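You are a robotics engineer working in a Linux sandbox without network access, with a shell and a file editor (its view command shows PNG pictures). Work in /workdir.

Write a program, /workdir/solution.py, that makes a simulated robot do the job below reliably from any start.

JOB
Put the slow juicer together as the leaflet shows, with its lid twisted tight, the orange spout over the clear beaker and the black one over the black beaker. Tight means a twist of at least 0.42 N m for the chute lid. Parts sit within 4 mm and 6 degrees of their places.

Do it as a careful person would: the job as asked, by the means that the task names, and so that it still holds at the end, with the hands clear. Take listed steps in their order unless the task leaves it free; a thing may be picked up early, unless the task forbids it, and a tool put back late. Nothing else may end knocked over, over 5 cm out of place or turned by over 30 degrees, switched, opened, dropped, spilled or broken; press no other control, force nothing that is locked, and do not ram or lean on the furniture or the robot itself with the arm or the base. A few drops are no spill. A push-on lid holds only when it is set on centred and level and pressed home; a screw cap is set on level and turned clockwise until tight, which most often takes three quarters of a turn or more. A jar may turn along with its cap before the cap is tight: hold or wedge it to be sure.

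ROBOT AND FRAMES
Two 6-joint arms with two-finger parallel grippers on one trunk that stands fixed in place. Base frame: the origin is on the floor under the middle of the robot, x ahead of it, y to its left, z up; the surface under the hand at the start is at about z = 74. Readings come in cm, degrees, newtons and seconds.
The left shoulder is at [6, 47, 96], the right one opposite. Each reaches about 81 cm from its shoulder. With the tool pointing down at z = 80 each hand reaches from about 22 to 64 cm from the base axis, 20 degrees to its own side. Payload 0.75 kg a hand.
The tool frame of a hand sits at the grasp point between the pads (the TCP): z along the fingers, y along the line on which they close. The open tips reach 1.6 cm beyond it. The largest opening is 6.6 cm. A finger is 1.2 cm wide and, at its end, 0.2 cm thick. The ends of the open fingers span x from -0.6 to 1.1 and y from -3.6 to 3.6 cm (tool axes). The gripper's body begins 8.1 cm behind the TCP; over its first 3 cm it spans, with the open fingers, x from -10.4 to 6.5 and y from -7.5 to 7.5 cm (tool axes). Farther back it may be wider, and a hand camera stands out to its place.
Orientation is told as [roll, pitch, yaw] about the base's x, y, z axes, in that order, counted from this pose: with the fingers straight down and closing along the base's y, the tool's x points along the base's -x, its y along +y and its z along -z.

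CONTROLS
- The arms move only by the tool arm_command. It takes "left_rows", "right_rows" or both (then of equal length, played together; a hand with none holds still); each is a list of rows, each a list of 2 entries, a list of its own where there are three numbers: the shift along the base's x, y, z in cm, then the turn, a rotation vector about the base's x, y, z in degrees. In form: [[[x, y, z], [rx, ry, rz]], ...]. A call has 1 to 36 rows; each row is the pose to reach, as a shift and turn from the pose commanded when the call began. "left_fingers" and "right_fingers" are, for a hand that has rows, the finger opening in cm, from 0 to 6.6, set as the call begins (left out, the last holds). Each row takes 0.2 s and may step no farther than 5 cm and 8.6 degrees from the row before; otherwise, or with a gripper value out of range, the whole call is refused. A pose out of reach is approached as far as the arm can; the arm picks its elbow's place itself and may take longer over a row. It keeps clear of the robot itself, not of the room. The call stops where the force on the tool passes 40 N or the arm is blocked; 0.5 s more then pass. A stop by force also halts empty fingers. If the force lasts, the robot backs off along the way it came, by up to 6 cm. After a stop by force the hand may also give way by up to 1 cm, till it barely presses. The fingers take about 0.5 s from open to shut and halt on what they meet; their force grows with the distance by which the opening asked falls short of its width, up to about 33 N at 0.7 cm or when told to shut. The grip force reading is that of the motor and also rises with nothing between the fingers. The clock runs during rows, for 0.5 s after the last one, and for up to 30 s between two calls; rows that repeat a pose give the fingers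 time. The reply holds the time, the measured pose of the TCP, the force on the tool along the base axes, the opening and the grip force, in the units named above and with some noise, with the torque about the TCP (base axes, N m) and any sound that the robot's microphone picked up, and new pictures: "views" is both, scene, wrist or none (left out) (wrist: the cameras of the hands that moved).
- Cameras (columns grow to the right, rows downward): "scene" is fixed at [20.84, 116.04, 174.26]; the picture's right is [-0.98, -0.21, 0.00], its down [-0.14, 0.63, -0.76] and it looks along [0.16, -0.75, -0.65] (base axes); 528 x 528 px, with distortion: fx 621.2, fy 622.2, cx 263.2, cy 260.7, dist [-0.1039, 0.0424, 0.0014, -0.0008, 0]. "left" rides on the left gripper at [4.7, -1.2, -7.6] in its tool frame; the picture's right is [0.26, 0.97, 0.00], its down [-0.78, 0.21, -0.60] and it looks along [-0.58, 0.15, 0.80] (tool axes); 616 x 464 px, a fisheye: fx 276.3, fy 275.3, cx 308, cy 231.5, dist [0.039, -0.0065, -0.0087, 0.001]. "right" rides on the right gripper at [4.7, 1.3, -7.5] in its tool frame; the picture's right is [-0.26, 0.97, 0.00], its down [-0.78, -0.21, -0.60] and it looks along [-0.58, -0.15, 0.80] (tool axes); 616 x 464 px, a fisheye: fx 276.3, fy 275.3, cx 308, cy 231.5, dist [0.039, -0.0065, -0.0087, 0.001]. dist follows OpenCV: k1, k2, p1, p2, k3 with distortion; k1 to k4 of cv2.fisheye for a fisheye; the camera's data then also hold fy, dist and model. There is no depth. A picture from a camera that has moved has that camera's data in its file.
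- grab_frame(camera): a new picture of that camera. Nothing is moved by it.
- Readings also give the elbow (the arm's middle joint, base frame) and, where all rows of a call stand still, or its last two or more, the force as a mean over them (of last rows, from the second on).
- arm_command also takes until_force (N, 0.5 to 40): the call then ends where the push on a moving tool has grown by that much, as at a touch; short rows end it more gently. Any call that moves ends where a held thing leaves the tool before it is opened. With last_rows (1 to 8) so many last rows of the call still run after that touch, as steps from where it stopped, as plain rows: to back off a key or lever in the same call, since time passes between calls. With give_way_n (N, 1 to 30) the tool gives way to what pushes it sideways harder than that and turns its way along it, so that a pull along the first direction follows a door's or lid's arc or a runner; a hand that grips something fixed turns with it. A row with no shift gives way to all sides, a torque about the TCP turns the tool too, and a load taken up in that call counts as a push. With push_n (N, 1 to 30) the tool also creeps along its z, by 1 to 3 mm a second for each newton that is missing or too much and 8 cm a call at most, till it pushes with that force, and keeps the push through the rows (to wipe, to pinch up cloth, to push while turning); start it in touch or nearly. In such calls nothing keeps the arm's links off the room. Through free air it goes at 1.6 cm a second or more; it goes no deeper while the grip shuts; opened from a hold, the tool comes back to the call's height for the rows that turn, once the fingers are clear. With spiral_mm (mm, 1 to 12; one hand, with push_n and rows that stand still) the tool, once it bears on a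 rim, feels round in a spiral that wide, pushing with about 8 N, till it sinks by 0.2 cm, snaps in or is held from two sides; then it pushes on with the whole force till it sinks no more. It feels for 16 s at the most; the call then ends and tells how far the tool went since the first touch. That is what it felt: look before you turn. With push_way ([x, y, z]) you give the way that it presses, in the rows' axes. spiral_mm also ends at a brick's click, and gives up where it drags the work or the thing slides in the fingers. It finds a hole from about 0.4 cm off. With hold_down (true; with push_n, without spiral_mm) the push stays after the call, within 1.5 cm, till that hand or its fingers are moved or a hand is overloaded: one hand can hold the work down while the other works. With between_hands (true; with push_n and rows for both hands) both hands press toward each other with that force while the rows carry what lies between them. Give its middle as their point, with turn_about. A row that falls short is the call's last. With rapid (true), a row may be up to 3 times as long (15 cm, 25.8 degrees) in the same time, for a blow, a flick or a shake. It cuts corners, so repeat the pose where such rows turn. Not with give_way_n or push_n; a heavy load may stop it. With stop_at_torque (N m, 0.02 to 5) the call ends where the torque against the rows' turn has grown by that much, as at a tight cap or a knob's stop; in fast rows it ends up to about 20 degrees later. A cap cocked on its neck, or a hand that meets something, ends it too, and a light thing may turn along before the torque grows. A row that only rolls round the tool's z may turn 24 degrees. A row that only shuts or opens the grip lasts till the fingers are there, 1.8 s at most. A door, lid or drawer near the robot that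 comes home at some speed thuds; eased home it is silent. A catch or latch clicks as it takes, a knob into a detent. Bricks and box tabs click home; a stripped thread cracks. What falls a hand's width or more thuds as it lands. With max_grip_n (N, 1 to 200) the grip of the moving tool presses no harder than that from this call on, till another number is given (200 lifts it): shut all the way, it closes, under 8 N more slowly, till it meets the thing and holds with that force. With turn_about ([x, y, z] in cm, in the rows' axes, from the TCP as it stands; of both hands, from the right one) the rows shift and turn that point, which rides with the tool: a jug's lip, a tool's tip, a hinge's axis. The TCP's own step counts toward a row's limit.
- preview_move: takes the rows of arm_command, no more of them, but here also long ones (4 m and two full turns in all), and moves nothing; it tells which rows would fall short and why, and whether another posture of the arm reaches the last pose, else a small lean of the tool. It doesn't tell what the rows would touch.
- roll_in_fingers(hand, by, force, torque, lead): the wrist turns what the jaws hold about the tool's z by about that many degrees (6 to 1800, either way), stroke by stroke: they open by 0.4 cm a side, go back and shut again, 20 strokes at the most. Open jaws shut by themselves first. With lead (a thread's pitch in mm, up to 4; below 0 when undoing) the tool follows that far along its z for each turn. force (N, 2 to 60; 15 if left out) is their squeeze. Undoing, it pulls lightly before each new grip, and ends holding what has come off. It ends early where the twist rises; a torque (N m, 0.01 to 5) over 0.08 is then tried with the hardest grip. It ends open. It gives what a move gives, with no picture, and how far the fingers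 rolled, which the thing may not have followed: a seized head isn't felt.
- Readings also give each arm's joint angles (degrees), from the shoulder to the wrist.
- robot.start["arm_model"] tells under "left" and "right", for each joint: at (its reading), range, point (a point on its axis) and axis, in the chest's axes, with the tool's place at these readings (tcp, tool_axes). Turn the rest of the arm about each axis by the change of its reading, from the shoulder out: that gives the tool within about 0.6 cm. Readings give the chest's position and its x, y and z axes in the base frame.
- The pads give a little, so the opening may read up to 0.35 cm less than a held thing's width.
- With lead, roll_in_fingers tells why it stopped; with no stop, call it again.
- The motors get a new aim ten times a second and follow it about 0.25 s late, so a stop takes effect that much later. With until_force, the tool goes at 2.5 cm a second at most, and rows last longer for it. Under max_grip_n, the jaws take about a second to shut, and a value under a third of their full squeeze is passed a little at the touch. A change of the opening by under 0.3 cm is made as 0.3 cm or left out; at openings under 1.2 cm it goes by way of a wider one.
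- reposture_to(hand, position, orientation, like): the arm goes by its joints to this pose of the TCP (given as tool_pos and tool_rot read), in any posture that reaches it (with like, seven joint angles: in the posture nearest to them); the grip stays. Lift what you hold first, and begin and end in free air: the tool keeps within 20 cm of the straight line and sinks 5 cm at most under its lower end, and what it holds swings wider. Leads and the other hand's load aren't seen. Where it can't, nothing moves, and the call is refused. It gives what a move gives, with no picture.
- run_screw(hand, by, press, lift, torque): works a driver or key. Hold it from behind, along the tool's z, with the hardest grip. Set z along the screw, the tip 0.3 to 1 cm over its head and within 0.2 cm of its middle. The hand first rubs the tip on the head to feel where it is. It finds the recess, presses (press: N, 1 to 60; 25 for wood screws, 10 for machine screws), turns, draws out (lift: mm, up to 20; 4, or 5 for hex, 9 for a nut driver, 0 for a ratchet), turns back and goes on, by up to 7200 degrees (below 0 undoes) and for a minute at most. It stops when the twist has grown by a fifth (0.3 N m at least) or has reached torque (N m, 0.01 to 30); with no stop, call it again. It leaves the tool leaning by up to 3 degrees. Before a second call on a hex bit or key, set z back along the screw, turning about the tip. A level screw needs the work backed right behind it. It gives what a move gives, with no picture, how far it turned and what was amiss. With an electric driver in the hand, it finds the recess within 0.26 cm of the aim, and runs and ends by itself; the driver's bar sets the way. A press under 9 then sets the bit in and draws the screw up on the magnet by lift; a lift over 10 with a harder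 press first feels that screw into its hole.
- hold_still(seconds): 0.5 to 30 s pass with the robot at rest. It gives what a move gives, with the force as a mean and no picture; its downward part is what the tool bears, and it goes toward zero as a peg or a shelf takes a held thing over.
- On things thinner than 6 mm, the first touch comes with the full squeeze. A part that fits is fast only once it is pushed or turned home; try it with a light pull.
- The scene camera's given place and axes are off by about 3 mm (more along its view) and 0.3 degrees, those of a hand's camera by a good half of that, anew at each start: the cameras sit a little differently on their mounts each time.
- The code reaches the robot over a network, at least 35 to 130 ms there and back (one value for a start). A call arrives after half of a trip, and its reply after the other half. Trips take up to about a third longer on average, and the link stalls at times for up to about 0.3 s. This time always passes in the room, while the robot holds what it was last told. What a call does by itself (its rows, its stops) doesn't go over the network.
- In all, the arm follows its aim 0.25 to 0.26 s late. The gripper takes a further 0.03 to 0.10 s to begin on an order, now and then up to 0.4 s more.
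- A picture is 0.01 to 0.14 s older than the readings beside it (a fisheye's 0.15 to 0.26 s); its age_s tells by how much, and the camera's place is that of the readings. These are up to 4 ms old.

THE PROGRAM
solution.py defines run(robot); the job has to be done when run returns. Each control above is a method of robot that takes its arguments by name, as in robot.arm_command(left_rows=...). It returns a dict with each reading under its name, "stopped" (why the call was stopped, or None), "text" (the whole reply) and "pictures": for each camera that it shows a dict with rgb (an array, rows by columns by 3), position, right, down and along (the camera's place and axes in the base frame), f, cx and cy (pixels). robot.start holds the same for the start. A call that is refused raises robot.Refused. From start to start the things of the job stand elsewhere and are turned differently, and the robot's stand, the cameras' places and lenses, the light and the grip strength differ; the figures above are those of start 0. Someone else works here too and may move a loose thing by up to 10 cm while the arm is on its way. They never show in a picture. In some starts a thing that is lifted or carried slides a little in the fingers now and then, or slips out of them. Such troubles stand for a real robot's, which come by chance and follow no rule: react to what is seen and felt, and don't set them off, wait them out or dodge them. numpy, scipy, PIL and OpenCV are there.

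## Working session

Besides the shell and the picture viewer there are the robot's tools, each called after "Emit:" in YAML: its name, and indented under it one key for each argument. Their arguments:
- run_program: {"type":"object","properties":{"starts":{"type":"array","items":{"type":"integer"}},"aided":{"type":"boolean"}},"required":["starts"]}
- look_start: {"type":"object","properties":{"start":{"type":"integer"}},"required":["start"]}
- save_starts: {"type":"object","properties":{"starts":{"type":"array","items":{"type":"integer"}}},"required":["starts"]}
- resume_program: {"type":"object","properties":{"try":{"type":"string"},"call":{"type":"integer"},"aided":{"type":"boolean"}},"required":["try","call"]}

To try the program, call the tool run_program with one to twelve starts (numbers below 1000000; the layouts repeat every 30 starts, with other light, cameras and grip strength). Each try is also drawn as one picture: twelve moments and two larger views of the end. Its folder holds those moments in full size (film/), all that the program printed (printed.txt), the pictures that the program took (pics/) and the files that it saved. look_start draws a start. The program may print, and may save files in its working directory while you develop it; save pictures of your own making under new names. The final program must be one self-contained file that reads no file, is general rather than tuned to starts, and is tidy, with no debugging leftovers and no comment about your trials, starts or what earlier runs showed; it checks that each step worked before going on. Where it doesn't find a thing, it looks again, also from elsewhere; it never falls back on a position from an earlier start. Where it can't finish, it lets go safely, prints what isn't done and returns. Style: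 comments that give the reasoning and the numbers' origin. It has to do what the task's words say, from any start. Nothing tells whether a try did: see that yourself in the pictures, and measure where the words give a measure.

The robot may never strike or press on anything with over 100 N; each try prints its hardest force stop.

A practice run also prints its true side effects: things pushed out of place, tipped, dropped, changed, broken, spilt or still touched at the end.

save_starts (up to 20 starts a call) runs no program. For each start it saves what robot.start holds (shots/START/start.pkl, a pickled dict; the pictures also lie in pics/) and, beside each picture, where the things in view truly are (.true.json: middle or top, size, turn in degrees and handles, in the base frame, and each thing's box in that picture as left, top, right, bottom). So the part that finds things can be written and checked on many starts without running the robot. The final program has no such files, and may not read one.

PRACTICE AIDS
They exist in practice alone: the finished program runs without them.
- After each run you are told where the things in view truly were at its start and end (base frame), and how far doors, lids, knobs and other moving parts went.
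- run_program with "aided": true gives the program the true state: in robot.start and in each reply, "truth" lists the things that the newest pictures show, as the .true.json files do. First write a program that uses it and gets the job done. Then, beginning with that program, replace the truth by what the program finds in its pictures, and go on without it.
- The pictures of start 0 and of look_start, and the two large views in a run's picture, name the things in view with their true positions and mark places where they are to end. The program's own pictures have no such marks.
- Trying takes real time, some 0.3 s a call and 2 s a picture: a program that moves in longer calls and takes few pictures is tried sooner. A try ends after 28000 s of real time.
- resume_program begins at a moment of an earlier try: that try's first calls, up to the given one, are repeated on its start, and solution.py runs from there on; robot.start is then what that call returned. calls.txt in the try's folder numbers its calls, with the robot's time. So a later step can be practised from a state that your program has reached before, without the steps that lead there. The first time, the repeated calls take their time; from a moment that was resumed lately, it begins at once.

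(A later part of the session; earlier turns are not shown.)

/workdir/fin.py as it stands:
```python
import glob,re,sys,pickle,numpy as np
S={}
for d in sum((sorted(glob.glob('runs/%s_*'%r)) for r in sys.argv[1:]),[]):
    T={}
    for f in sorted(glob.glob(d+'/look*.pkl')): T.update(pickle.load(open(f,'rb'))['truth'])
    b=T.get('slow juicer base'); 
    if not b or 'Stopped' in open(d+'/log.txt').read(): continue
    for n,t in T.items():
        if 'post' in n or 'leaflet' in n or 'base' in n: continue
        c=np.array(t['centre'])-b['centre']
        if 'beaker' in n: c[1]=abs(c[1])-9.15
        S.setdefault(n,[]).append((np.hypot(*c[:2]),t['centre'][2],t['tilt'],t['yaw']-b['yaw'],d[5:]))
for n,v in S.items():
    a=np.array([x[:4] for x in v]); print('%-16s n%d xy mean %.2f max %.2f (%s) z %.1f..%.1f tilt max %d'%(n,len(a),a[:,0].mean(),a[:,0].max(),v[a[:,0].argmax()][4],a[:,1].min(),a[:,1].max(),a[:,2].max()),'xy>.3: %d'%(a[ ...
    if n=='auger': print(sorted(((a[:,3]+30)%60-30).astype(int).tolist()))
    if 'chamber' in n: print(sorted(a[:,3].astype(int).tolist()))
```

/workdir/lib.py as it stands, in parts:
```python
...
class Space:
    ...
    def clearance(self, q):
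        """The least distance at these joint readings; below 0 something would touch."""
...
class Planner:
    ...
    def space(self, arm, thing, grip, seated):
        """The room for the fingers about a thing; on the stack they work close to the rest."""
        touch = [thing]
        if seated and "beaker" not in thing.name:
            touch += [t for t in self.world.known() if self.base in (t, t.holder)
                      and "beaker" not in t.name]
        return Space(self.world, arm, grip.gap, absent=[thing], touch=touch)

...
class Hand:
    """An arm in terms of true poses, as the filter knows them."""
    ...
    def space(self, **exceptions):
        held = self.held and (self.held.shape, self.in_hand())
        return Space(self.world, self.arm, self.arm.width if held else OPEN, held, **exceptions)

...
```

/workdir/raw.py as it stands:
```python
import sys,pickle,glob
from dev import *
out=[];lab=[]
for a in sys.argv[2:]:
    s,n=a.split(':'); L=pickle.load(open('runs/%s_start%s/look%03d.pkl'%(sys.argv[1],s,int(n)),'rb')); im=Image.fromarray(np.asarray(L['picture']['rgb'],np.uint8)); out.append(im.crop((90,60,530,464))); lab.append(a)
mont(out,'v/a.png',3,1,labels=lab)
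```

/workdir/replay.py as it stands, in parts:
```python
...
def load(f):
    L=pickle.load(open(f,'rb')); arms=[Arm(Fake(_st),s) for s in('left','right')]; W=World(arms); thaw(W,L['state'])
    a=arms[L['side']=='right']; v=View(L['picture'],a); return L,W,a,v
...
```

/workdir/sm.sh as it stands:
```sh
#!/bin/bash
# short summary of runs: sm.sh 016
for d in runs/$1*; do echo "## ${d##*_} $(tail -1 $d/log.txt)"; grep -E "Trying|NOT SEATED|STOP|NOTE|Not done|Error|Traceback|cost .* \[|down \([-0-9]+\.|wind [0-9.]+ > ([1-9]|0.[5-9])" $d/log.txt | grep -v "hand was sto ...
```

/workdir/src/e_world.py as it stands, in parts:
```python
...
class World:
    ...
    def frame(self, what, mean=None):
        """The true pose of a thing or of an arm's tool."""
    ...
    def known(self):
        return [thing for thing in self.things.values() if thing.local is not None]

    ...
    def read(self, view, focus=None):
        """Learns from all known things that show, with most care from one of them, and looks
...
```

```bash
cd /workdir; mkdir -p old/src_027 && cp src/* old/src_027/; export OMP_NUM_THREADS=1 OPENBLAS_NUM_THREADS=1; ./sm.sh 027; python fin.py 027; cut -c1-220 runs/027_start79/log.txt
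```

```text
## start78 END calls 484 t 610
== [194] strainer: right tilt 45 az 40>130 cost 3.6 [42.40 -0.40] lean 0
== [260] auger: right tilt 30 az 42>110 cost 0.9 [41.20  0.20] lean 0
0.56 0.67 0.68 0.71 0.70 0.74 0.99 
## start79 END calls 112 t 146
  [71] STOPPED stopped in row 1 (left hand): the held thing left the tool
   [71] down (0.22, 0.11) 3.5(-0,-0,-7|-2) 2.8(-1,4,-5|7) 2.4(-2,10,-7|10) F [-1.20  0.00  2.00]
Trying again: the left hand did not get there: stopped in row 1 (left hand): the held thing left the tool
Trying again: the pulp beaker does not show in the hand
Trying again: the pulp beaker does not show in the hand
Trying again: the pulp beaker does not show in the hand
Trying again: the pulp beaker does not show in the hand
Trying again: the pulp beaker does not show in the hand
Trying again: the pulp beaker does not show in the hand
Trying again: the pulp beaker does not show in the hand
Trying again: the pulp beaker does not show in the hand
Trying again: the pulp beaker does not show in the hand
Stopped: the pulp beaker is not in its place. Not done: pulp beaker, juice beaker, seal, chamber, cage, strainer, auger, lid, funn
Trying again: the pulp beaker does not show in the hand

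## start80 END calls 575 t 778
Trying again: the seal is not where it was
Trying again: the fingers have not closed well on the seal
Trying again: the fingers have not closed well on the seal
Trying again: the fingers have not closed well on the seal
Trying again: the fingers have not closed well on the seal
Trying again: the fingers have not closed well on the seal
Trying again: the fingers have not closed well on the seal
   NOT SEATED chamber off [-0.10 -0.12  0.36] lean 5.1 yaw 3.5 | true [42.8, 18.1, 87.6] tilt 5 yaw -86.0
== [320] strainer: right tilt 20 az 89>119 cost 1.0 [27.40  0.20] lean 0
0.58 0.63 0.65 0.62 0.61 0.77 1.04 
## start81 END calls 426 t 566
0.32 0.56 0.57 0.56 0.70 0.69 0.65 
## start82 END calls 445 t 544
   [291] wind 2.2 > 0.5
0.55 0.63 0.62 0.61 0.60 0.78 0.94 
## start83 END calls 416 t 548
0.64 0.62 0.63 0.63 0.62 0.77 0.82 
## start84 END calls 485 t 617
  [66] STOPPED stopped in row 12 (right hand): the held thing left the tool
Trying again: the right hand did not get there: stopped in row 12 (right hand): the held thing left the tool
   [184] down (0.22, 0.11) 1.4(-0,1,-3|-1) 1.1(-1,2,-5|3) 0.8(-2,2,-8|4) F [-11.80  12.00   4.40]
   [192] down (-0.22, -0.11) 1.3(0,-1,-1|-2) 1.0(0,-0,-3|-0) 0.9(-2,-0,-7|5) F [ 7.30 -7.70  4.90]
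   [205] down (-0.11, 0.22) 1.2(-0,1,-2|-2) 0.5(-1,1,-1|-3) 0.2(-2,1,-3|-1) 0.1(-3,2,-8|2) 0.1(-4,1,-10|3) F [-11.90  10.80   3.10
0.56 0.60 0.62 0.64 0.66 0.62 0.89 
## start85 END calls 520 t 682
Trying again: the pulp beaker has moved
== [265] auger: right tilt 20 az -73>10 cost 1.6 [37.00 -6.40] lean 0
== [443] pusher: right tilt 20 az 9>40 cost 0.9 [36.40 -2.20] lean 0
0.57 0.60 0.56 0.56 0.68 0.79 0.96 
## start86 END calls 446 t 549
0.63 0.64 0.60 0.58 0.65 0.66 0.90 
## start87 END calls 477 t 617
== [135] chamber: left tilt 20 az 0>-80 cost 1.0 [53.80 26.60] lean 0
0.64 0.59 0.67 0.74 0.60 0.72 0.81 
## start88 END calls 429 t 541
0.67 0.63 0.64 0.68 0.63 0.69 0.82 
## start89 END calls 436 t 550
0.70 0.52 0.74 0.72 0.72 0.70 0.76 
juice beaker     n11 xy mean 0.08 max 0.11 (027_start82) z 78.5..78.5 tilt max 0 xy>.3: 0
pulp beaker      n11 xy mean 0.09 max 0.11 (027_start88) z 78.5..78.5 tilt max 0 xy>.3: 0
shaft seal       n11 xy mean 0.05 max 0.10 (027_start80) z 84.0..84.0 tilt max 0 xy>.3: 0
juicing chamber  n11 xy mean 0.13 max 0.22 (027_start78) z 87.2..87.2 tilt max 0 xy>.3: 0
[-3, -2, -2, -2, -2, -2, -2, -1, -1, 0, 0]
wiper cage       n11 xy mean 0.18 max 0.22 (027_start80) z 87.1..87.1 tilt max 0 xy>.3: 0
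strainer cone    n11 xy mean 0.13 max 0.22 (027_start78) z 87.3..87.3 tilt max 0 xy>.3: 0
auger            n11 xy mean 0.04 max 0.10 (027_start82) z 88.3..88.3 tilt max 0 xy>.3: 0
[-5, -2, -1, -1, -1, 0, 0, 0, 1, 1, 5]
feed funnel      n11 xy mean 0.12 max 0.14 (027_start80) z 97.3..97.3 tilt max 0 xy>.3: 0
food pusher      n11 xy mean 0.16 max 0.22 (027_start83) z 96.4..96.4 tilt max 0 xy>.3: 0
chute lid        n11 xy mean 0.13 max 0.22 (027_start78) z 93.5..93.5 tilt max 0 xy>.3: 0
  [3] t13 look l:base98/97
  [6] t22 look l:base95/94
  [9] t26 look l:
  [12] t29 look l:base97/98
  [16] t34 look r:base97/95
  [19] t38 look r:base96/92
  [22] t41 look r:
  [25] t44 look r:base99/97
== [25] pulp beaker: left tilt 20 az -159>-80 cost 2.0 
  [29] t57 look l:base96/95 pulp89/93 | rel [-16.33  25.80   3.29] lean 0.0 err [ 0.27  0.30 -0.06] truelean 0
  [32] t60 look l:base95/93 pulp93/94 | rel [-16.33  25.73   3.29] lean 0.1 err [ 0.27  0.23 -0.06] truelean 0
  [37] t65 look l:pulp100/100 | rel [-16.47  26.01   6.31] lean 0.6 err [ 0.33  0.31 -0.04] truelean 0 w5.74
  [40] t70 look l:base85/84 | rel [0.28 9.10 8.19] lean 0.5 err [ 0.48 -1.70  1.74] truelean 36 w5.68
  [43] t73 look l:base90/81 | rel [0.28 8.69 7.25] lean 1.0 err [ 0.58 -1.91  1.70] truelean 39 w5.68
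   [51] down (0, 0) 2.1(-4,11,-5|15) 2.1(-4,11,-11|14) F [  9.30 -12.10  14.00]
  [53] t81 look l:base88/81 | rel [0.38 8.05 6.63] lean 1.5 err [ 0.68 -2.35  1.18] truelean 53 w5.66
   [61] down (0, 0) 2.9(-0,-0,-6|-1) 2.5(-2,8,-7|10) F [-1.90 -0.30 10.50]
  [63] t89 look l:base87/76 | rel [0.25 8.43 6.93] lean 2.0 err [ 0.65 -2.27  1.28] truelean 49 w5.63
  [71] STOPPED stopped in row 1 (left hand): the held thing left the tool; the commanded pose is now the measured one
   [71] down (0.22, 0.11) 3.5(-0,-0,-7|-2) 2.8(-1,4,-5|7) 2.4(-2,10,-7|10) F [-1.20  0.00  2.00]
Trying again: the left hand did not get there: stopped in row 1 (left hand): the held thing left the tool; the commanded pose is now the measured one
== [73] pulp beaker: left tilt 19 az -80>-80 cost 0.7 
  [75] t100 look l:base81/83 | rel [0.08 9.89 6.48] lean 2.0 err [-2.72 -0.21 -0.77] truelean 5 w0.36
Trying again: the pulp beaker does not show in the hand
== [76] pulp beaker: left tilt 19 az -79>-80 cost 0.7 
  [78] t103 look l:base81/86 | rel [0.14 9.81 6.57] lean 1.9 err [-2.66 -0.29 -0.78] truelean 5 w0.36
Trying again: the pulp beaker does not show in the hand
== [79] pulp beaker: left tilt 19 az -79>-80 cost 0.7 
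  [81] t106 look l:base82/85 | rel [0.18 9.72 6.65] lean 1.8 err [-2.72 -0.28 -0.80] truelean 6 w0.36
Trying again: the pulp beaker does not show in the hand
== [82] pulp beaker: left tilt 19 az -79>-80 cost 0.7 
  [84] t110 look l:base87/82 | rel [0.24 9.68 6.74] lean 1.7 err [-2.66 -0.32 -0.81] truelean 6 w0.36
Trying again: the pulp beaker does not show in the hand
== [85] pulp beaker: left tilt 19 az -79>-80 cost 0.7 
  [87] t113 look l:base85/86 | rel [0.26 9.63 6.82] lean 1.7 err [-2.74 -0.27 -0.83] truelean 6 w0.36
Trying again: the pulp beaker does not show in the hand
== [89] pulp beaker: left tilt 19 az -80>-80 cost 0.7 
  [91] t117 look l:base81/86 | rel [0.06 9.78 8.42] lean 2.0 err [-2.74 -0.32 -0.83] truelean 6 w0.39
Trying again: the pulp beaker does not show in the hand
== [92] pulp beaker: left tilt 19 az -79>-80 cost 0.7 
  [94] t120 look l:base82/84 | rel [0.12 9.73 8.54] lean 1.9 err [-2.68 -0.37 -0.81] truelean 6 w0.39
Trying again: the pulp beaker does not show in the hand
== [95] pulp beaker: left tilt 19 az -79>-80 cost 0.7 
  [97] t123 look l:base84/86 | rel [0.19 9.67 8.64] lean 1.8 err [-2.71 -0.33 -0.81] truelean 6 w0.39
Trying again: the pulp beaker does not show in the hand
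== [98] pulp beaker: left tilt 19 az -79>-80 cost 0.7 
  [100] t126 look l:base82/84 | rel [0.22 9.62 8.72] lean 1.7 err [-2.68 -0.38 -0.83] truelean 6 w0.39
Trying again: the pulp beaker does not show in the hand
Stopped: the pulp beaker is not in its place. Not done: pulp beaker, juice beaker, seal, chamber, cage, strainer, auger, lid, funnel, pusher.
  [104] t131 look l:base80/85 | rel [0.27 9.58 8.83] lean 1.7 err [-2.63 -0.42 -0.82] truelean 6 w0.39
Trying again: the pulp beaker does not show in the hand
  [107] t134 look l:base83/87 | rel [0.28 9.56 8.89] lean 1.7 err [-2.72 -0.34 -0.86] truelean 6 w0.39
Trying again: the pulp beaker does not show in the hand
  [109] STOPPED stopped in row 7 (left hand): the force on the tool changed by as much as was asked; the commanded pose now lies on the row's line, as far along as the tool got
END calls 112 t 146
```

View /workdir/runs/027_start79/film.png

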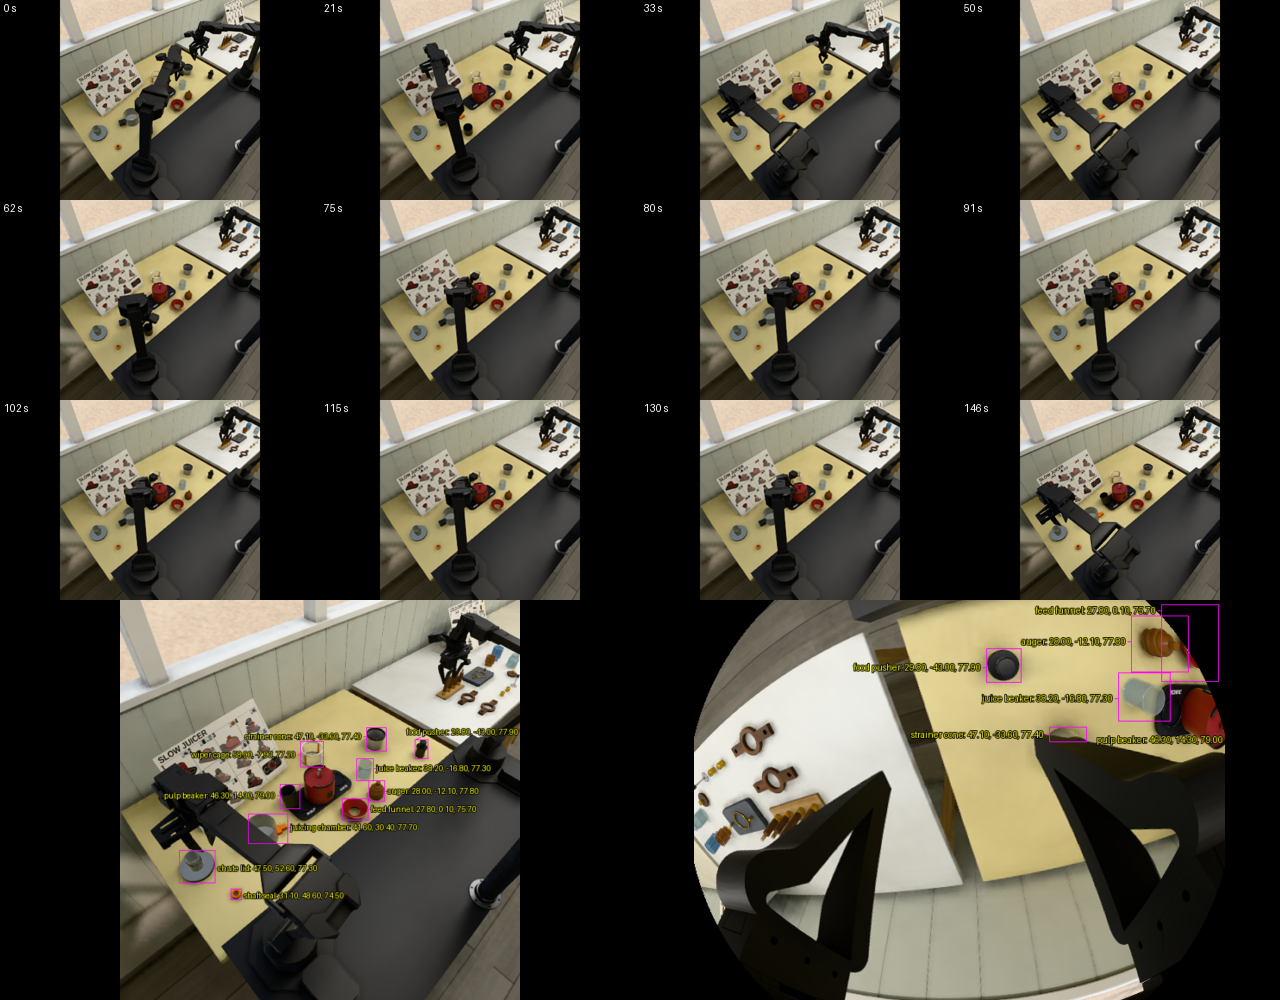

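```bash
cd /workdir && export OMP_NUM_THREADS=1 OPENBLAS_NUM_THREADS=1; cat > t15.py <<'E'
from replay import *
d='runs/027_start79/'
for n in (25,29,32,37,40,43):
    L,W,a,v=load(d+'look%03d.pkl'%n)
    print(n,[ (t.name[:5],W.frame(t)[:2,3].round(1).tolist(),round(t.trust,2)) for t in W.known()], L['truth'].get('juicing chamber',{}).get('centre'),L['truth'].get('juicing chamber',{}).get('yaw'))
L,W,a,v=load(d+'look037.pkl'); W.read(v,W.things['pulp beaker'])
M=[]; f=open(d+'moves.pkl','rb')
try:
    while 1: M.append(pickle.load(f))
except EOFError: pass
h=Hand(a,W); sp=h.space()
for m in M:
    if 37<m['n']<41:
        for q in m['path']: a.q=q; print(m['n'],W.frame(W.things['pulp beaker'])[:3,3],'%.1f'%sp.clearance(q))
E
python t15.py; rm -f v/a.png; python raw.py 027 79:32 79:37 79:40 79:43 79:53 79:75
```

```text
25 [('base', [42.9, 2.6], np.float64(0.97)), ('pulp ', [26.5, 28.3], np.float64(0.94)), ('juice', [37.9, -17.2], np.float64(0.88)), ('seal', [31.5, 48.3], np.float64(0.97)), ('chamb', [40.9, 30.1], np.float64(0.9)), ('cage', [58.7, -8.4], np.float64(0.92)), ('strai', [46.8, -34.1], np.float64(0.92)), ('auger', [27.7, -12.4], np.float64(0.83)), ('lid', [47.9, 52.1], np.float64(0.92)), ('funne', [27.7, -0.2], np.float64(0.96)), ('pushe', [29.4, -43.4], np.float64(0.92))] [40.7, 30.5, 77.7] -110.0
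29 [('base', [42.9, 2.6], np.float64(0.97)), ('pulp ', [26.5, 28.3], np.float64(0.94)), ('juice', [37.9, -17.2], np.float64(0.86)), ('seal', [31.6, 48.3], np.float64(0.97)), ('chamb', [40.9, 30.1], np.float64(0.9)), ('cage', [58.7, -8.4], np.float64(0.92)), ('strai', [46.7, -34.1], np.float64(0.89)), ('auger', [27.7, -12.4], np.float64(0.83)), ('lid', [47.9, 52.1], np.float64(0.92)), ('funne', [27.6, -0.2], np.float64(0.96)), ('pushe', [29.4, -43.4], np.float64(0.93))] [40.7, 30.5, 77.7] -110.0
32 [('base', [42.9, 2.6], np.float64(0.97)), ('pulp ', [26.6, 28.4], np.float64(0.93)), ('juice', [37.9, -17.2], np.float64(0.86)), ('seal', [31.6, 48.3], np.float64(0.97)), ('chamb', [41.0, 30.1], np.float64(0.9)), ('cage', [58.7, -8.5], np.float64(0.92)), ('strai', [46.7, -34.1], np.float64(0.89)), ('auger', [27.8, -12.4], np.float64(0.83)), ('lid', [47.9, 52.1], np.float64(0.92)), ('funne', [27.7, -0.2], np.float64(0.95)), ('pushe', [29.4, -43.4], np.float64(0.93))] [40.7, 30.5, 77.7] -110.0
37 [('base', [43.0, 2.6], np.float64(0.97)), ('pulp ', [26.5, 28.5], np.float64(0.93)), ('juice', [37.9, -17.2], np.float64(0.86)), ('seal', [31.6, 48.3], np.float64(0.97)), ('chamb', [41.0, 30.1], np.float64(0.9)), ('cage', [58.7, -8.5], np.float64(0.92)), ('strai', [46.7, -34.1], np.float64(0.89)), ('auger', [27.8, -12.4], np.float64(0.83)), ('lid', [48.0, 52.1], np.float64(0.92)), ('funne', [27.7, -0.2], np.float64(0.95)), ('pushe', [29.4, -43.4], np.float64(0.93))] [40.7, 30.5, 77.7] -110.0
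40 [('base', [43.0, 2.6], np.float64(0.97)), ('pulp ', [43.1, 11.7], np.float64(0.97)), ('juice', [37.9, -17.2], np.float64(0.86)), ('seal', [31.6, 48.3], np.float64(0.97)), ('chamb', [41.0, 30.1], np.float64(0.9)), ('cage', [58.7, -8.5], np.float64(0.92)), ('strai', [46.7, -34.1], np.float64(0.89)), ('auger', [27.8, -12.4], np.float64(0.83)), ('lid', [48.0, 52.1], np.float64(0.92)), ('funne', [27.7, -0.2], np.float64(0.94)), ('pushe', [29.4, -43.4], np.float64(0.93))] [41.6, 30.4, 77.7] -101.0
43 [('base', [43.0, 2.6], np.float64(0.97)), ('pulp ', [43.3, 11.3], np.float64(0.0)), ('juice', [38.0, -17.2], np.float64(0.86)), ('seal', [31.7, 48.3], np.float64(0.97)), ('chamb', [41.0, 30.1], np.float64(0.9)), ('cage', [58.7, -8.5], np.float64(0.92)), ('strai', [46.7, -34.1], np.float64(0.89)), ('auger', [27.8, -12.4], np.float64(0.83)), ('lid', [48.0, 52.1], np.float64(0.92)), ('funne', [27.7, -0.2], np.float64(0.93)), ('pushe', [29.4, -43.4], np.float64(0.93))] [41.6, 30.4, 77.7] -101.0
38 [27.11 28.16 77.03] 3.0
38 [28.70 27.11 77.06] 3.0
38 [30.23 26.03 77.12] 3.0
38 [31.69 24.90 77.19] 2.6
38 [33.10 23.73 77.28] 1.7
38 [34.45 22.53 77.39] 1.9
38 [35.73 21.28 77.52] 2.0
38 [36.96 19.99 77.66] 1.9
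38 [38.13 18.66 77.81] 2.0
38 [39.25 17.30 77.98] 2.2
38 [40.31 15.90 78.17] 2.4
38 [41.31 14.46 78.38] 2.6
38 [42.27 12.99 78.60] 1.8
38 [42.82 12.09 78.75] 0.9
38 [43.04 11.72 78.81] 0.6
```

View /workdir/v/a.png

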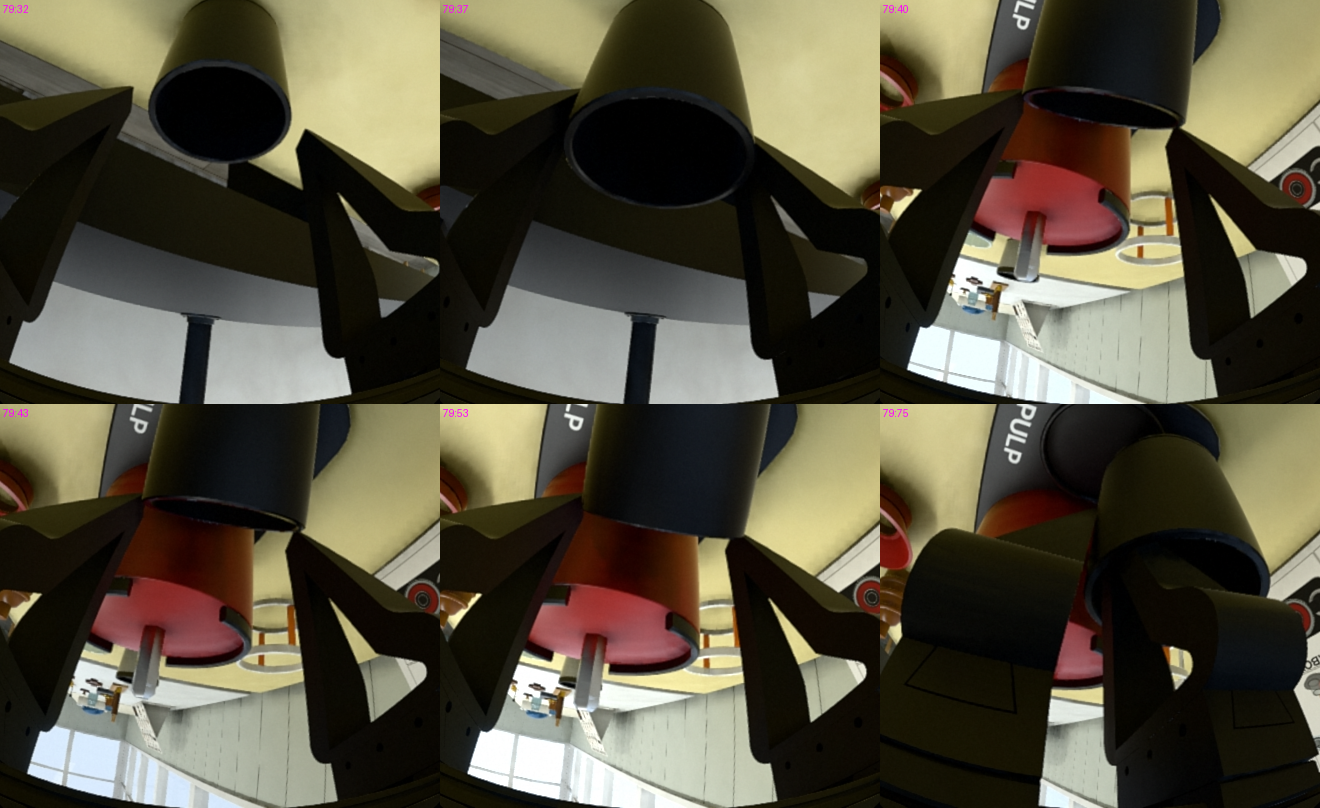

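```bash
cd /workdir && export OMP_NUM_THREADS=1 OPENBLAS_NUM_THREADS=1; awk '/== .* seal/,/== .* cage/' runs/027_start80/log.txt | cut -c1-200 | head -70; echo; awk '/== .* juice/,/== .* cage/' runs/027_start84/log.txt | cut -c1-200 | head -50
```

```text
== [85] seal: left tilt 20 az -120>-39 cost 2.2 
  [89] t147 look l:base98/91 pulp91/89 seal97/100 | rel [13.08 26.39  0.53] lean 0.0 err [-0.12  0.09 -0.02] truelean 0
  [92] t151 look l:base96/87 pulp92/88 | rel [13.09 26.38  0.53] lean 0.0 err [-1.21  7.18 -0.02] truelean 0
Trying again: the seal is not where it was
  [97] t162 look l:base97/95 pulp74/78 juic89/90 seal95/92 | rel [14.26 19.28  0.53] lean 0.0 err [-0.04  0.08 -0.02] truelean 0
== [97] seal: left tilt 20 az 79>-39 cost 1.5 
  [100] t169 look l:seal100/100 | rel [14.34 19.30  0.53] lean 0.0 err [ 0.04  0.10 -0.02] truelean 0
  [103] t172 look l:seal98/98 | rel [14.38 19.30  0.53] lean 0.0 err [ 0.08  0.10 -0.02] truelean 0
Trying again: the fingers have not closed well on the seal
== [114] seal: left tilt 20 az 79>-39 cost 1.5 
  [117] t193 look l:seal98/100 | rel [14.35 19.31  0.53] lean 0.0 err [ 0.05  0.11 -0.02] truelean 0
  [120] t196 look l:seal98/98 | rel [14.40 19.29  0.53] lean 0.0 err [ 0.10  0.09 -0.02] truelean 0
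Trying again: the fingers have not closed well on the seal
== [126] seal: left tilt 20 az 79>-39 cost 1.5 
  [129] t212 look l:seal98/100 | rel [14.33 19.28  0.53] lean 0.0 err [ 0.03  0.08 -0.02] truelean 0
  [132] t216 look l:seal97/98 | rel [14.39 19.30  0.53] lean 0.0 err [ 0.09  0.10 -0.02] truelean 0
Trying again: the fingers have not closed well on the seal
== [139] seal: left tilt 20 az 79>-39 cost 1.5 
  [142] t233 look l:seal98/98 | rel [14.34 19.31  0.53] lean 0.0 err [ 0.04  0.11 -0.02] truelean 0
  [145] t236 look l:seal100/98 | rel [14.39 19.31  0.53] lean 0.0 err [ 0.09  0.11 -0.02] truelean 0
Trying again: the fingers have not closed well on the seal
== [151] seal: left tilt 20 az 79>-39 cost 1.5 
  [154] t253 look l:seal98/100 | rel [14.35 19.32  0.53] lean 0.0 err [ 0.05  0.12 -0.02] truelean 0
  [157] t256 look l:seal100/100 | rel [14.39 19.34  0.53] lean 0.0 err [ 0.09  0.14 -0.02] truelean 0
Trying again: the fingers have not closed well on the seal
== [168] seal: left tilt 20 az 79>-39 cost 1.5 
  [171] t277 look l:seal98/98 | rel [14.33 19.31  0.53] lean 0.0 err [ 0.03  0.11 -0.02] truelean 0
  [174] t280 look l:seal98/100 | rel [14.38 19.30  0.53] lean 0.0 err [ 0.08  0.10 -0.02] truelean 0
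Trying again: the fingers have not closed well on the seal
== [182] seal: left tilt 20 az 79>-39 cost 1.5 
  [185] t298 look l:seal98/100 | rel [14.33 19.30  0.53] lean 0.0 err [ 0.03  0.10 -0.02] truelean 0
  [188] t301 look l:seal95/97 | rel [14.40 19.33  0.53] lean 0.0 err [ 0.10  0.13 -0.02] truelean 0
  [194] t312 look l:seal92/82 | rel [14.66 19.39  3.59] lean 0.1 err [-0.04  0.19 -0.16] truelean 1 w2.90
  [197] t319 look l:base93/90 pulp82/84 juic77/81 seal96/88 | rel [-2.34  2.11 17.08] lean 0.6 err [ 0.06 -0.09 -0.07] truelean 1 w2.90
  [200] t323 look l:base96/93 pulp85/86 juic74/74 seal94/86 | rel [-0.02 -0.02 15.36] lean 0.5 err [ 0.08 -0.02 -0.09] truelean 0 w2.90
   [211] down (0, 0) 4.0(1,-0,1|3) 3.5(-0,0,-0|3) 3.0(-0,0,-0|3) 2.5(0,-0,-1|3) 1.8(-0,0,-0|4) 1.4(-0,-0,-1|4) 0.8(-0,-0,-1|2) 0.2(-1,-0,-0|4) -0.0(-1,-0,-3|7) -0.0(-1,-0,-9|23) F [-7.60  5.10 22.60]
  [216] t338 look l:base91/93 pulp86/90 juic77/73 seal92/92 | rel [ 0.01  0.04 10.01] lean 0.0 err [ 0.01 -0.06 -0.04] truelean 0
   SEATED seal off [-0.05  0.00  0.00] lean 0.1 yaw -31.0 | true [43.0, 18.1, 84.0] tilt 0 yaw -64.0
== [216] chamber: left tilt 20 az -72>-59 cost 1.3 
  [219] t344 look l:base93/91 cham89/88 | rel [ 2.27 25.12  3.76] lean 0.1 err [-0.23 -0.18  0.01] truelean 0 yaw -103.4/-103.0
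  [222] t347 look l:cham94/91 | rel [ 2.31 25.15  3.76] lean 0.1 err [-0.19 -0.15  0.01] truelean 0 yaw -105.5/-103.0
  [227] t353 look l:cham82/84 | rel [ 2.17 24.57  6.88] lean 1.1 err [-0.23 -0.13 -0.07] truelean 1 yaw -101.1/-97.0 w0.38
  [230] t358 look l:base91/92 pulp92/94 seal100/96 cham88/82 | rel [-6.69  0.00 20.16] lean 0.3 err [-0.09  0.00  0.01] truelean 0 yaw -88.9/-85.0 w0.38
  [233] t361 look l:cham85/82 | rel [-0.02 -0.09 18.53] lean 0.1 err [-0.02  0.01  0.08] truelean 0 yaw -89.7/-86.0 w0.38
   [246] down (0, 0) 4.0(-0,0,-3|2) 3.2(0,-1,1|1) 2.8(-0,-0,-1|2) 2.0(3,-2,1|-0) 1.7(-1,1,-2|1) 1.0(-1,-1,1|1) 0.9(-2,0,-4|5) 0.6(-5,-1,-6|7) 0.1(-7,-2,-8|10) F [2.20 0.80 9.90]
  [251] t378 look l:base92/86 seal93/98 cham82/86 | rel [-0.12  0.09 13.58] lean 5.0 err [ 0.08 -0.01 -0.07] truelean 5 yaw -86.0/-86.0
   NOT SEATED chamber off [-0.10 -0.12  0.36] lean 5.1 yaw 3.5 | true [42.8, 18.1, 87.6] tilt 5 yaw -86.0
== [251] chamber: left tilt 20 az -29>-29 cost 0.9 
  [254] t384 look l:base95/92 juic71/66 seal89/83 cham90/86 | rel [-0.13  0.11 13.60] lean 4.9 err [ 0.07  0.01 -0.05] truelean 5 yaw -86.1/-86.0
  [257] t387 look l:base94/90 juic73/72 cham93/90 | rel [-0.14  0.11 13.61] lean 4.8 err [ 0.06  0.01 -0.04] truelean 5 yaw -86.0/-86.0
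  [262] t393 look l:base98/98 pulp75/71 juic85/83 cham94/93 | rel [-0.15  0.03 18.59] lean 4.8 err [ 0.05  0.03 -0.06] truelean 5 yaw -88.4/-89.0 w0.35
  [265] t397 look l:base86/80 pulp83/79 juic86/81 seal85/92 cham96/93 | rel [-0.29  6.73 20.17] lean 0.3 err [-0.09  0.03 -0.08] truelean 1 yaw -89.6/-90.0 w0.35
  [268] t400 look l:base99/98 pulp77/69 juic89/86 cham93/93 | rel [ 0.04 -0.18 18.59] lean 0.0 err [ 0.04  0.02 -0.06] truelean 0 yaw -89.5/-90.0 w0.35
   [279] down (0, 0) 4.0(-0,-0,-0|2) 3.4(-1,-1,-0|2) 2.6(1,-1,2|0) 2.4(1,0,-1|2) 1.8(0,1,-1|2) 1.2(-1,-1,-0|2) 0.6(-1,-0,0|2) 0.2(-0,-1,-1|2) -0.0(-1,2,-5|10) -0.1(-1,2,-8|17) F [-3.10  0.20 16.70]
  [284] t416 look l:base98/96 seal89/89 cham90/90 | rel [ 0.06 -0.10 13.23] lean 0.1 err [-0.04  0.10 -0.02] truelean 0 yaw -88.8/-89.0
   SEATED chamber off [0.09 0.05 0.01] lean 0.2 yaw 0.6 | true [43.1, 17.8, 87.2] tilt 0 yaw -89.0
== [284] cage: left tilt 20 az 29>-39 cost 1.2 

== [53] juice beaker: right tilt 20 az -70>79 cost 1.6 
  [57] t91 look r:juic91/88 | rel [-19.04 -27.75   3.29] lean 0.0 err [-0.14 -0.05 -0.06] truelean 0
  [60] t94 look r:juic85/86 | rel [-19.04 -27.75   3.29] lean 0.1 err [-0.14 -0.05 -0.06] truelean 0
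  [65] t100 look r:juic88/86 | rel [-18.99 -27.68   6.39] lean 0.3 err [-0.19  0.02  0.04] truelean 0 w5.73
  [66] STOPPED stopped in row 12 (right hand): the held thing left the tool; the commanded pose is now the measured one
Trying again: the right hand did not get there: stopped in row 12 (right hand): the held thing left the tool; the commanded pose is now the measured one
  [71] t110 look r:base99/97 pulp100/96 juic86/88 | rel [-12.33 -19.88   3.28] lean 0.0 err [-0.13  0.02 -0.07] truelean 0
== [71] juice beaker: right tilt 20 az -50>79 cost 1.4 
  [74] t117 look r:juic92/94 | rel [-12.34 -19.84   3.28] lean 0.0 err [-0.14  0.06 -0.07] truelean 0
  [77] t120 look r:juic90/88 | rel [-12.31 -19.82   3.28] lean 0.1 err [-0.11  0.08 -0.07] truelean 0
  [82] t125 look r:juic93/88 | rel [-12.33 -19.83   6.42] lean 0.4 err [-0.13  0.17 -0.03] truelean 0 w5.73
  [85] t133 look r:base98/95 juic89/88 | rel [ 0.26 -9.08  8.26] lean 0.8 err [-0.14  0.02  0.01] truelean 1 w5.73
  [88] t136 look r:base97/94 juic91/92 | rel [ 0.10 -9.21  6.53] lean 0.3 err [-0.10 -0.01  0.08] truelean 0 w5.73
   [97] down (0, 0) 0.3(0,1,-1|2) 0.1(-0,0,-5|7) 0.1(-1,-0,-10|16) F [ -8.70 -11.40  16.40]
  [102] t149 look r:base96/93 juic93/94 | rel [-0.02 -9.13  4.49] lean 0.3 err [-0.12 -0.03 -0.06] truelean 0
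   SEATED juice beaker off [-0.01  0.06  0.02] lean 0.2 yaw -140.3 | true [48.1, -6.1, 78.5] tilt 0 yaw 81.0
== [102] seal: left tilt 20 az -10>-50 cost 1.9 
  [106] t159 look l:base93/92 pulp94/88 seal100/100 | rel [-14.07  14.70   0.51] lean 0.0 err [ 0.13  0.10 -0.04] truelean 0
  [109] t162 look l:pulp89/82 seal97/100 | rel [-14.08  14.74   0.51] lean 0.0 err [ 0.12  0.14 -0.04] truelean 0
  [116] t172 look l:pulp96/80 seal94/86 | rel [-13.97  14.67   3.70] lean 1.6 err [ 0.13  0.17 -0.15] truelean 2 w2.85
  [119] t177 look l:base92/91 pulp84/86 juic80/74 seal100/94 | rel [-2.26  2.34 17.01] lean 0.6 err [ 0.04  0.04 -0.04] truelean 1 w2.82
  [122] t180 look l:base91/94 pulp81/88 juic75/71 seal92/88 | rel [-0.03  0.03 15.41] lean 0.6 err [ 0.07 -0.07 -0.04] truelean 0 w2.82
   [133] down (0, 0) 4.3(0,0,-3|2) 3.6(-1,1,-1|4) 2.8(-0,-0,1|2) 2.2(-0,-0,2|3) 2.0(-0,-0,-2|3) 1.4(-0,-1,-1|3) 0.6(-0,0,2|3) 0.2(-0,-0,-0|3) -0.1(-0,-0,-3|5) -0.1(-1,1,-8|14) F [-0.40 -0.50 14.20]
  [138] t196 look l:base92/95 pulp84/89 juic80/73 seal90/90 | rel [ 0.02 -0.07 10.02] lean 0.1 err [ 0.02  0.03 -0.03] truelean 0
   SEATED seal off [0.06 0.02 0.02] lean 0.1 yaw 47.8 | true [48.0, 2.9, 84.0] tilt 0 yaw -96.0
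== [138] chamber: left tilt 20 az -126>-30 cost 1.1 
  [141] t201 look l:base84/88 cham86/86 | rel [-7.93 26.10  3.74] lean 0.0 err [ 0.17 -0.00 -0.01] truelean 0 yaw 173.0/173.0
  [144] t204 look l:cham90/89 | rel [-7.94 26.14  3.74] lean 0.0 err [ 0.16  0.04 -0.01] truelean 0 yaw 172.8/173.0
  [149] t209 look l:cham84/86 | rel [-8.22 25.91  6.66] lean 0.3 err [ 0.18  0.01 -0.09] truelean 0 yaw 176.0/177.0 w0.24
  [152] t217 look l:base65/63 pulp67/76 seal88/96 cham85/85 | rel [-8.18 -6.49 19.92] lean 0.6 err [ 0.02  0.11 -0.03] truelean 1 yaw -90.3/-89.0 w0.24
  [155] t220 look l:cham82/80 | rel [ 0.33  0.08 19.32] lean 0.5 err [ 0.13  0.18 -0.03] truelean 1 yaw -89.4/-89.0 w0.24
   [167] down (0, 0) 4.3(-2,1,-4|-1) 3.8(-2,2,-5|2) 3.0(-0,1,-2|1) 1.8(2,-2,5|-4) 1.3(2,-0,4|-1) 1.0(1,0,2|-3) 1.0(-0,2,-4|0) 0.7(-5,1,-7|11) 0.6(-6,1,-11|14) F [ 6.20 -2.50 14.50]
  [169] t233 look l:cham84/82 | rel [ 0.38 -0.14 14.15] lean 3.8 err [ 0.08  0.16 -0.00] truelean 4 yaw -91.2/-91.0 w0.27
   [177] down (0, 0) 1.7(-1,1,-5|-1) 1.2(-0,1,-4|2) 1.0(-0,1,-8|5) F [ 8.10 -7.90  5.30]
  [179] t242 look l:cham86/88 | rel [ 0.05 -0.05 14.09] lean 2.2 err [ 0.15  0.15 -0.06] truelean 2 yaw -89.3/-89.0 w0.24
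   [184] down (0.22, 0.11) 1.4(-0,1,-3|-1) 1.1(-1,2,-5|3) 0.8(-2,2,-8|4) F [-11.80  12.00   4.40]
  [186] t247 look l:cham88/84 | rel [ 0.42 -0.08 14.05] lean 1.5 err [0.12 0.12 0.00] truelean 1 yaw -91.2/-91.0 w0.24
   [192] down (-0.22, -0.11) 1.3(0,-1,-1|-2) 1.0(0,-0,-3|-0) 0.9(-2,-0,-7|5) F [ 7.30 -7.70  4.90]
  [194] t254 look l:cham84/87 | rel [-0.04 -0.03 14.01] lean 1.8 err [ 0.06  0.17 -0.04] truelean 2 yaw -89.9/-89.0 w0.24
   [205] down (-0.11, 0.22) 1.2(-0,1,-2|-2) 0.5(-1,1,-1|-3) 0.2(-2,1,-3|-1) 0.1(-3,2,-8|2) 0.1(-4,1,-10|3) F [-11.90  10.80   3.10]
  [210] t269 look l:base64/64 seal87/87 cham87/84 | rel [ 0.11 -0.06 13.24] lean 0.3 err [-0.09  0.04 -0.01] truelean 0 yaw -91.7/-91.0
   SEATED chamber off [0.04 0.10 0.01] lean 0.2 yaw -1.3 | true [48.2, 2.9, 87.2] tilt 0 yaw -91.0
== [210] cage: right tilt 30 az 10>29 cost 0.7 
```

```bash
cd /workdir && export OMP_NUM_THREADS=1 OPENBLAS_NUM_THREADS=1; cat > mvs.py <<'E'
import pickle,sys,numpy as np
np.set_printoptions(precision=2,suppress=True,linewidth=200)
def moves(d):
    M=[]; f=open(d+'/moves.pkl','rb')
    try:
        while 1: M.append(pickle.load(f))
    except EOFError: return M
if __name__=='__main__':
    for m in moves('runs/'+sys.argv[1]):
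        if int(sys.argv[2])<=m['n']<=int(sys.argv[3]): print(m['n'],m['side'],len(m['path']),'w%.2f g%.1f'%(m['width'],m['grip']),m['force'],m['kw'],m['stopped'] or '')
E
python mvs.py 027_start80 101 126; sed -n 104,116p runs/027_start80/calls.txt; python - <<'E'
from mvs import *
import glob
for d in sorted(glob.glob('runs/02[37]_*')):
    M=moves(d); print(d[5:],[ '%.2f/%.1f>%.2f/%.1f'%(m['width'],m['grip'],M[i+1]['width'],M[i+1]['grip']) for i,m in enumerate(M) if m['kw'].get('max_grip_n')==5])
E
```

```text
101 left 5 w4.81 g0.1 [ 0.3 -0.8  2.5] {} 
104 left 4 w4.81 g0.2 [-1.2  0.   3.5] {} 
105 left 1 w4.84 g1.0 [-2.  -0.8  6.6] {'touching': True} 
106 left 1 w4.84 g1.0 [-3.7 -0.6  5.3] {'touching': True} 
107 left 1 w4.84 g0.9 [-7.6  0.6  6.3] {'touching': True} 
108 left 1 w4.87 g2.3 [ 0.9 -3.4  7.3] {'touching': True} 
109 left 1 w4.84 g1.8 [-7.  -0.5  5.9] {'touching': True} 
110 left 1 w4.35 g3.4 [ 0.2 -3.2 10.3] {'max_grip_n': 5} 
113 left 1 w5.80 g0.0 [-0.8 -0.5  0.3] {'max_grip_n': 200} 
114 left 3 w5.80 g0.1 [-1.4  0.2 -5.7] {} 
115 left 5 w6.61 g0.0 [ 1.   0.6 -5.9] {} 
118 left 5 w4.81 g0.0 [ 2.1 -1.2  3. ] {} 
121 left 4 w4.76 g0.0 [ 2.6 -1.9  4.8] {} 
122 left 1 w4.29 g3.7 [ 3.1 -3.7  6.1] {'max_grip_n': 5} 
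125 left 1 w5.63 g0.0 [-1.  -0.4  0.8] {'max_grip_n': 200} 
126 left 3 w5.63 g0.0 [-0.6  0.6 -5.3] {} 
104 174.0 s arm_command
105 174.8 s arm_command
106 175.7 s arm_command
107 176.5 s arm_command
108 177.3 s arm_command
109 178.1 s arm_command
110 183.8 s arm_command
111 185.9 s hold_still
112 187.5 s hold_still
113 188.7 s arm_command
114 189.9 s arm_command
115 191.7 s arm_command
116 192.8 s hold_still
023_start48 ['2.87/3.9>2.87/4.4']
023_start60 ['2.91/5.4>2.89/4.6']
023_start68 ['2.81/5.3>2.78/4.6']
023_start69 ['2.86/4.4>2.77/4.5']
023_start70 ['2.88/4.5>2.86/3.1']
023_start71 ['2.82/5.0>2.82/4.5']
023_start72 ['2.86/4.6>2.86/4.0']
023_start73 ['2.83/2.3>2.83/2.8']
023_start74 ['2.81/5.3>2.81/4.5']
023_start75 ['2.88/4.6>2.92/5.0']
023_start76 ['2.82/4.2>2.82/4.1']
023_start77 ['2.86/5.7>2.86/5.0']
027_start78 ['2.88/4.5>2.88/4.5']
027_start79 []
027_start80 ['4.35/3.4>5.80/0.0', '4.29/3.7>5.63/0.0', '3.80/3.3>5.45/0.0', '4.47/3.2>5.89/0.0', '4.21/5.7>5.86/0.1', '3.65/4.6>5.37/0.0', '2.96/4.3>2.90/3.4']
027_start81 ['2.92/4.0>2.88/3.5']
027_start82 ['2.89/3.7>2.89/3.4']
027_start83 ['2.88/3.9>2.88/4.3']
027_start84 ['2.85/5.0>2.85/5.3']
027_start85 ['2.88/3.7>2.88/4.0']
027_start86 ['2.92/4.0>2.89/4.1']
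027_start87 ['2.81/4.7>2.81/4.8']
027_start88 ['2.89/4.5>2.89/3.9']
027_start89 ['2.82/3.8>2.82/4.0']
```

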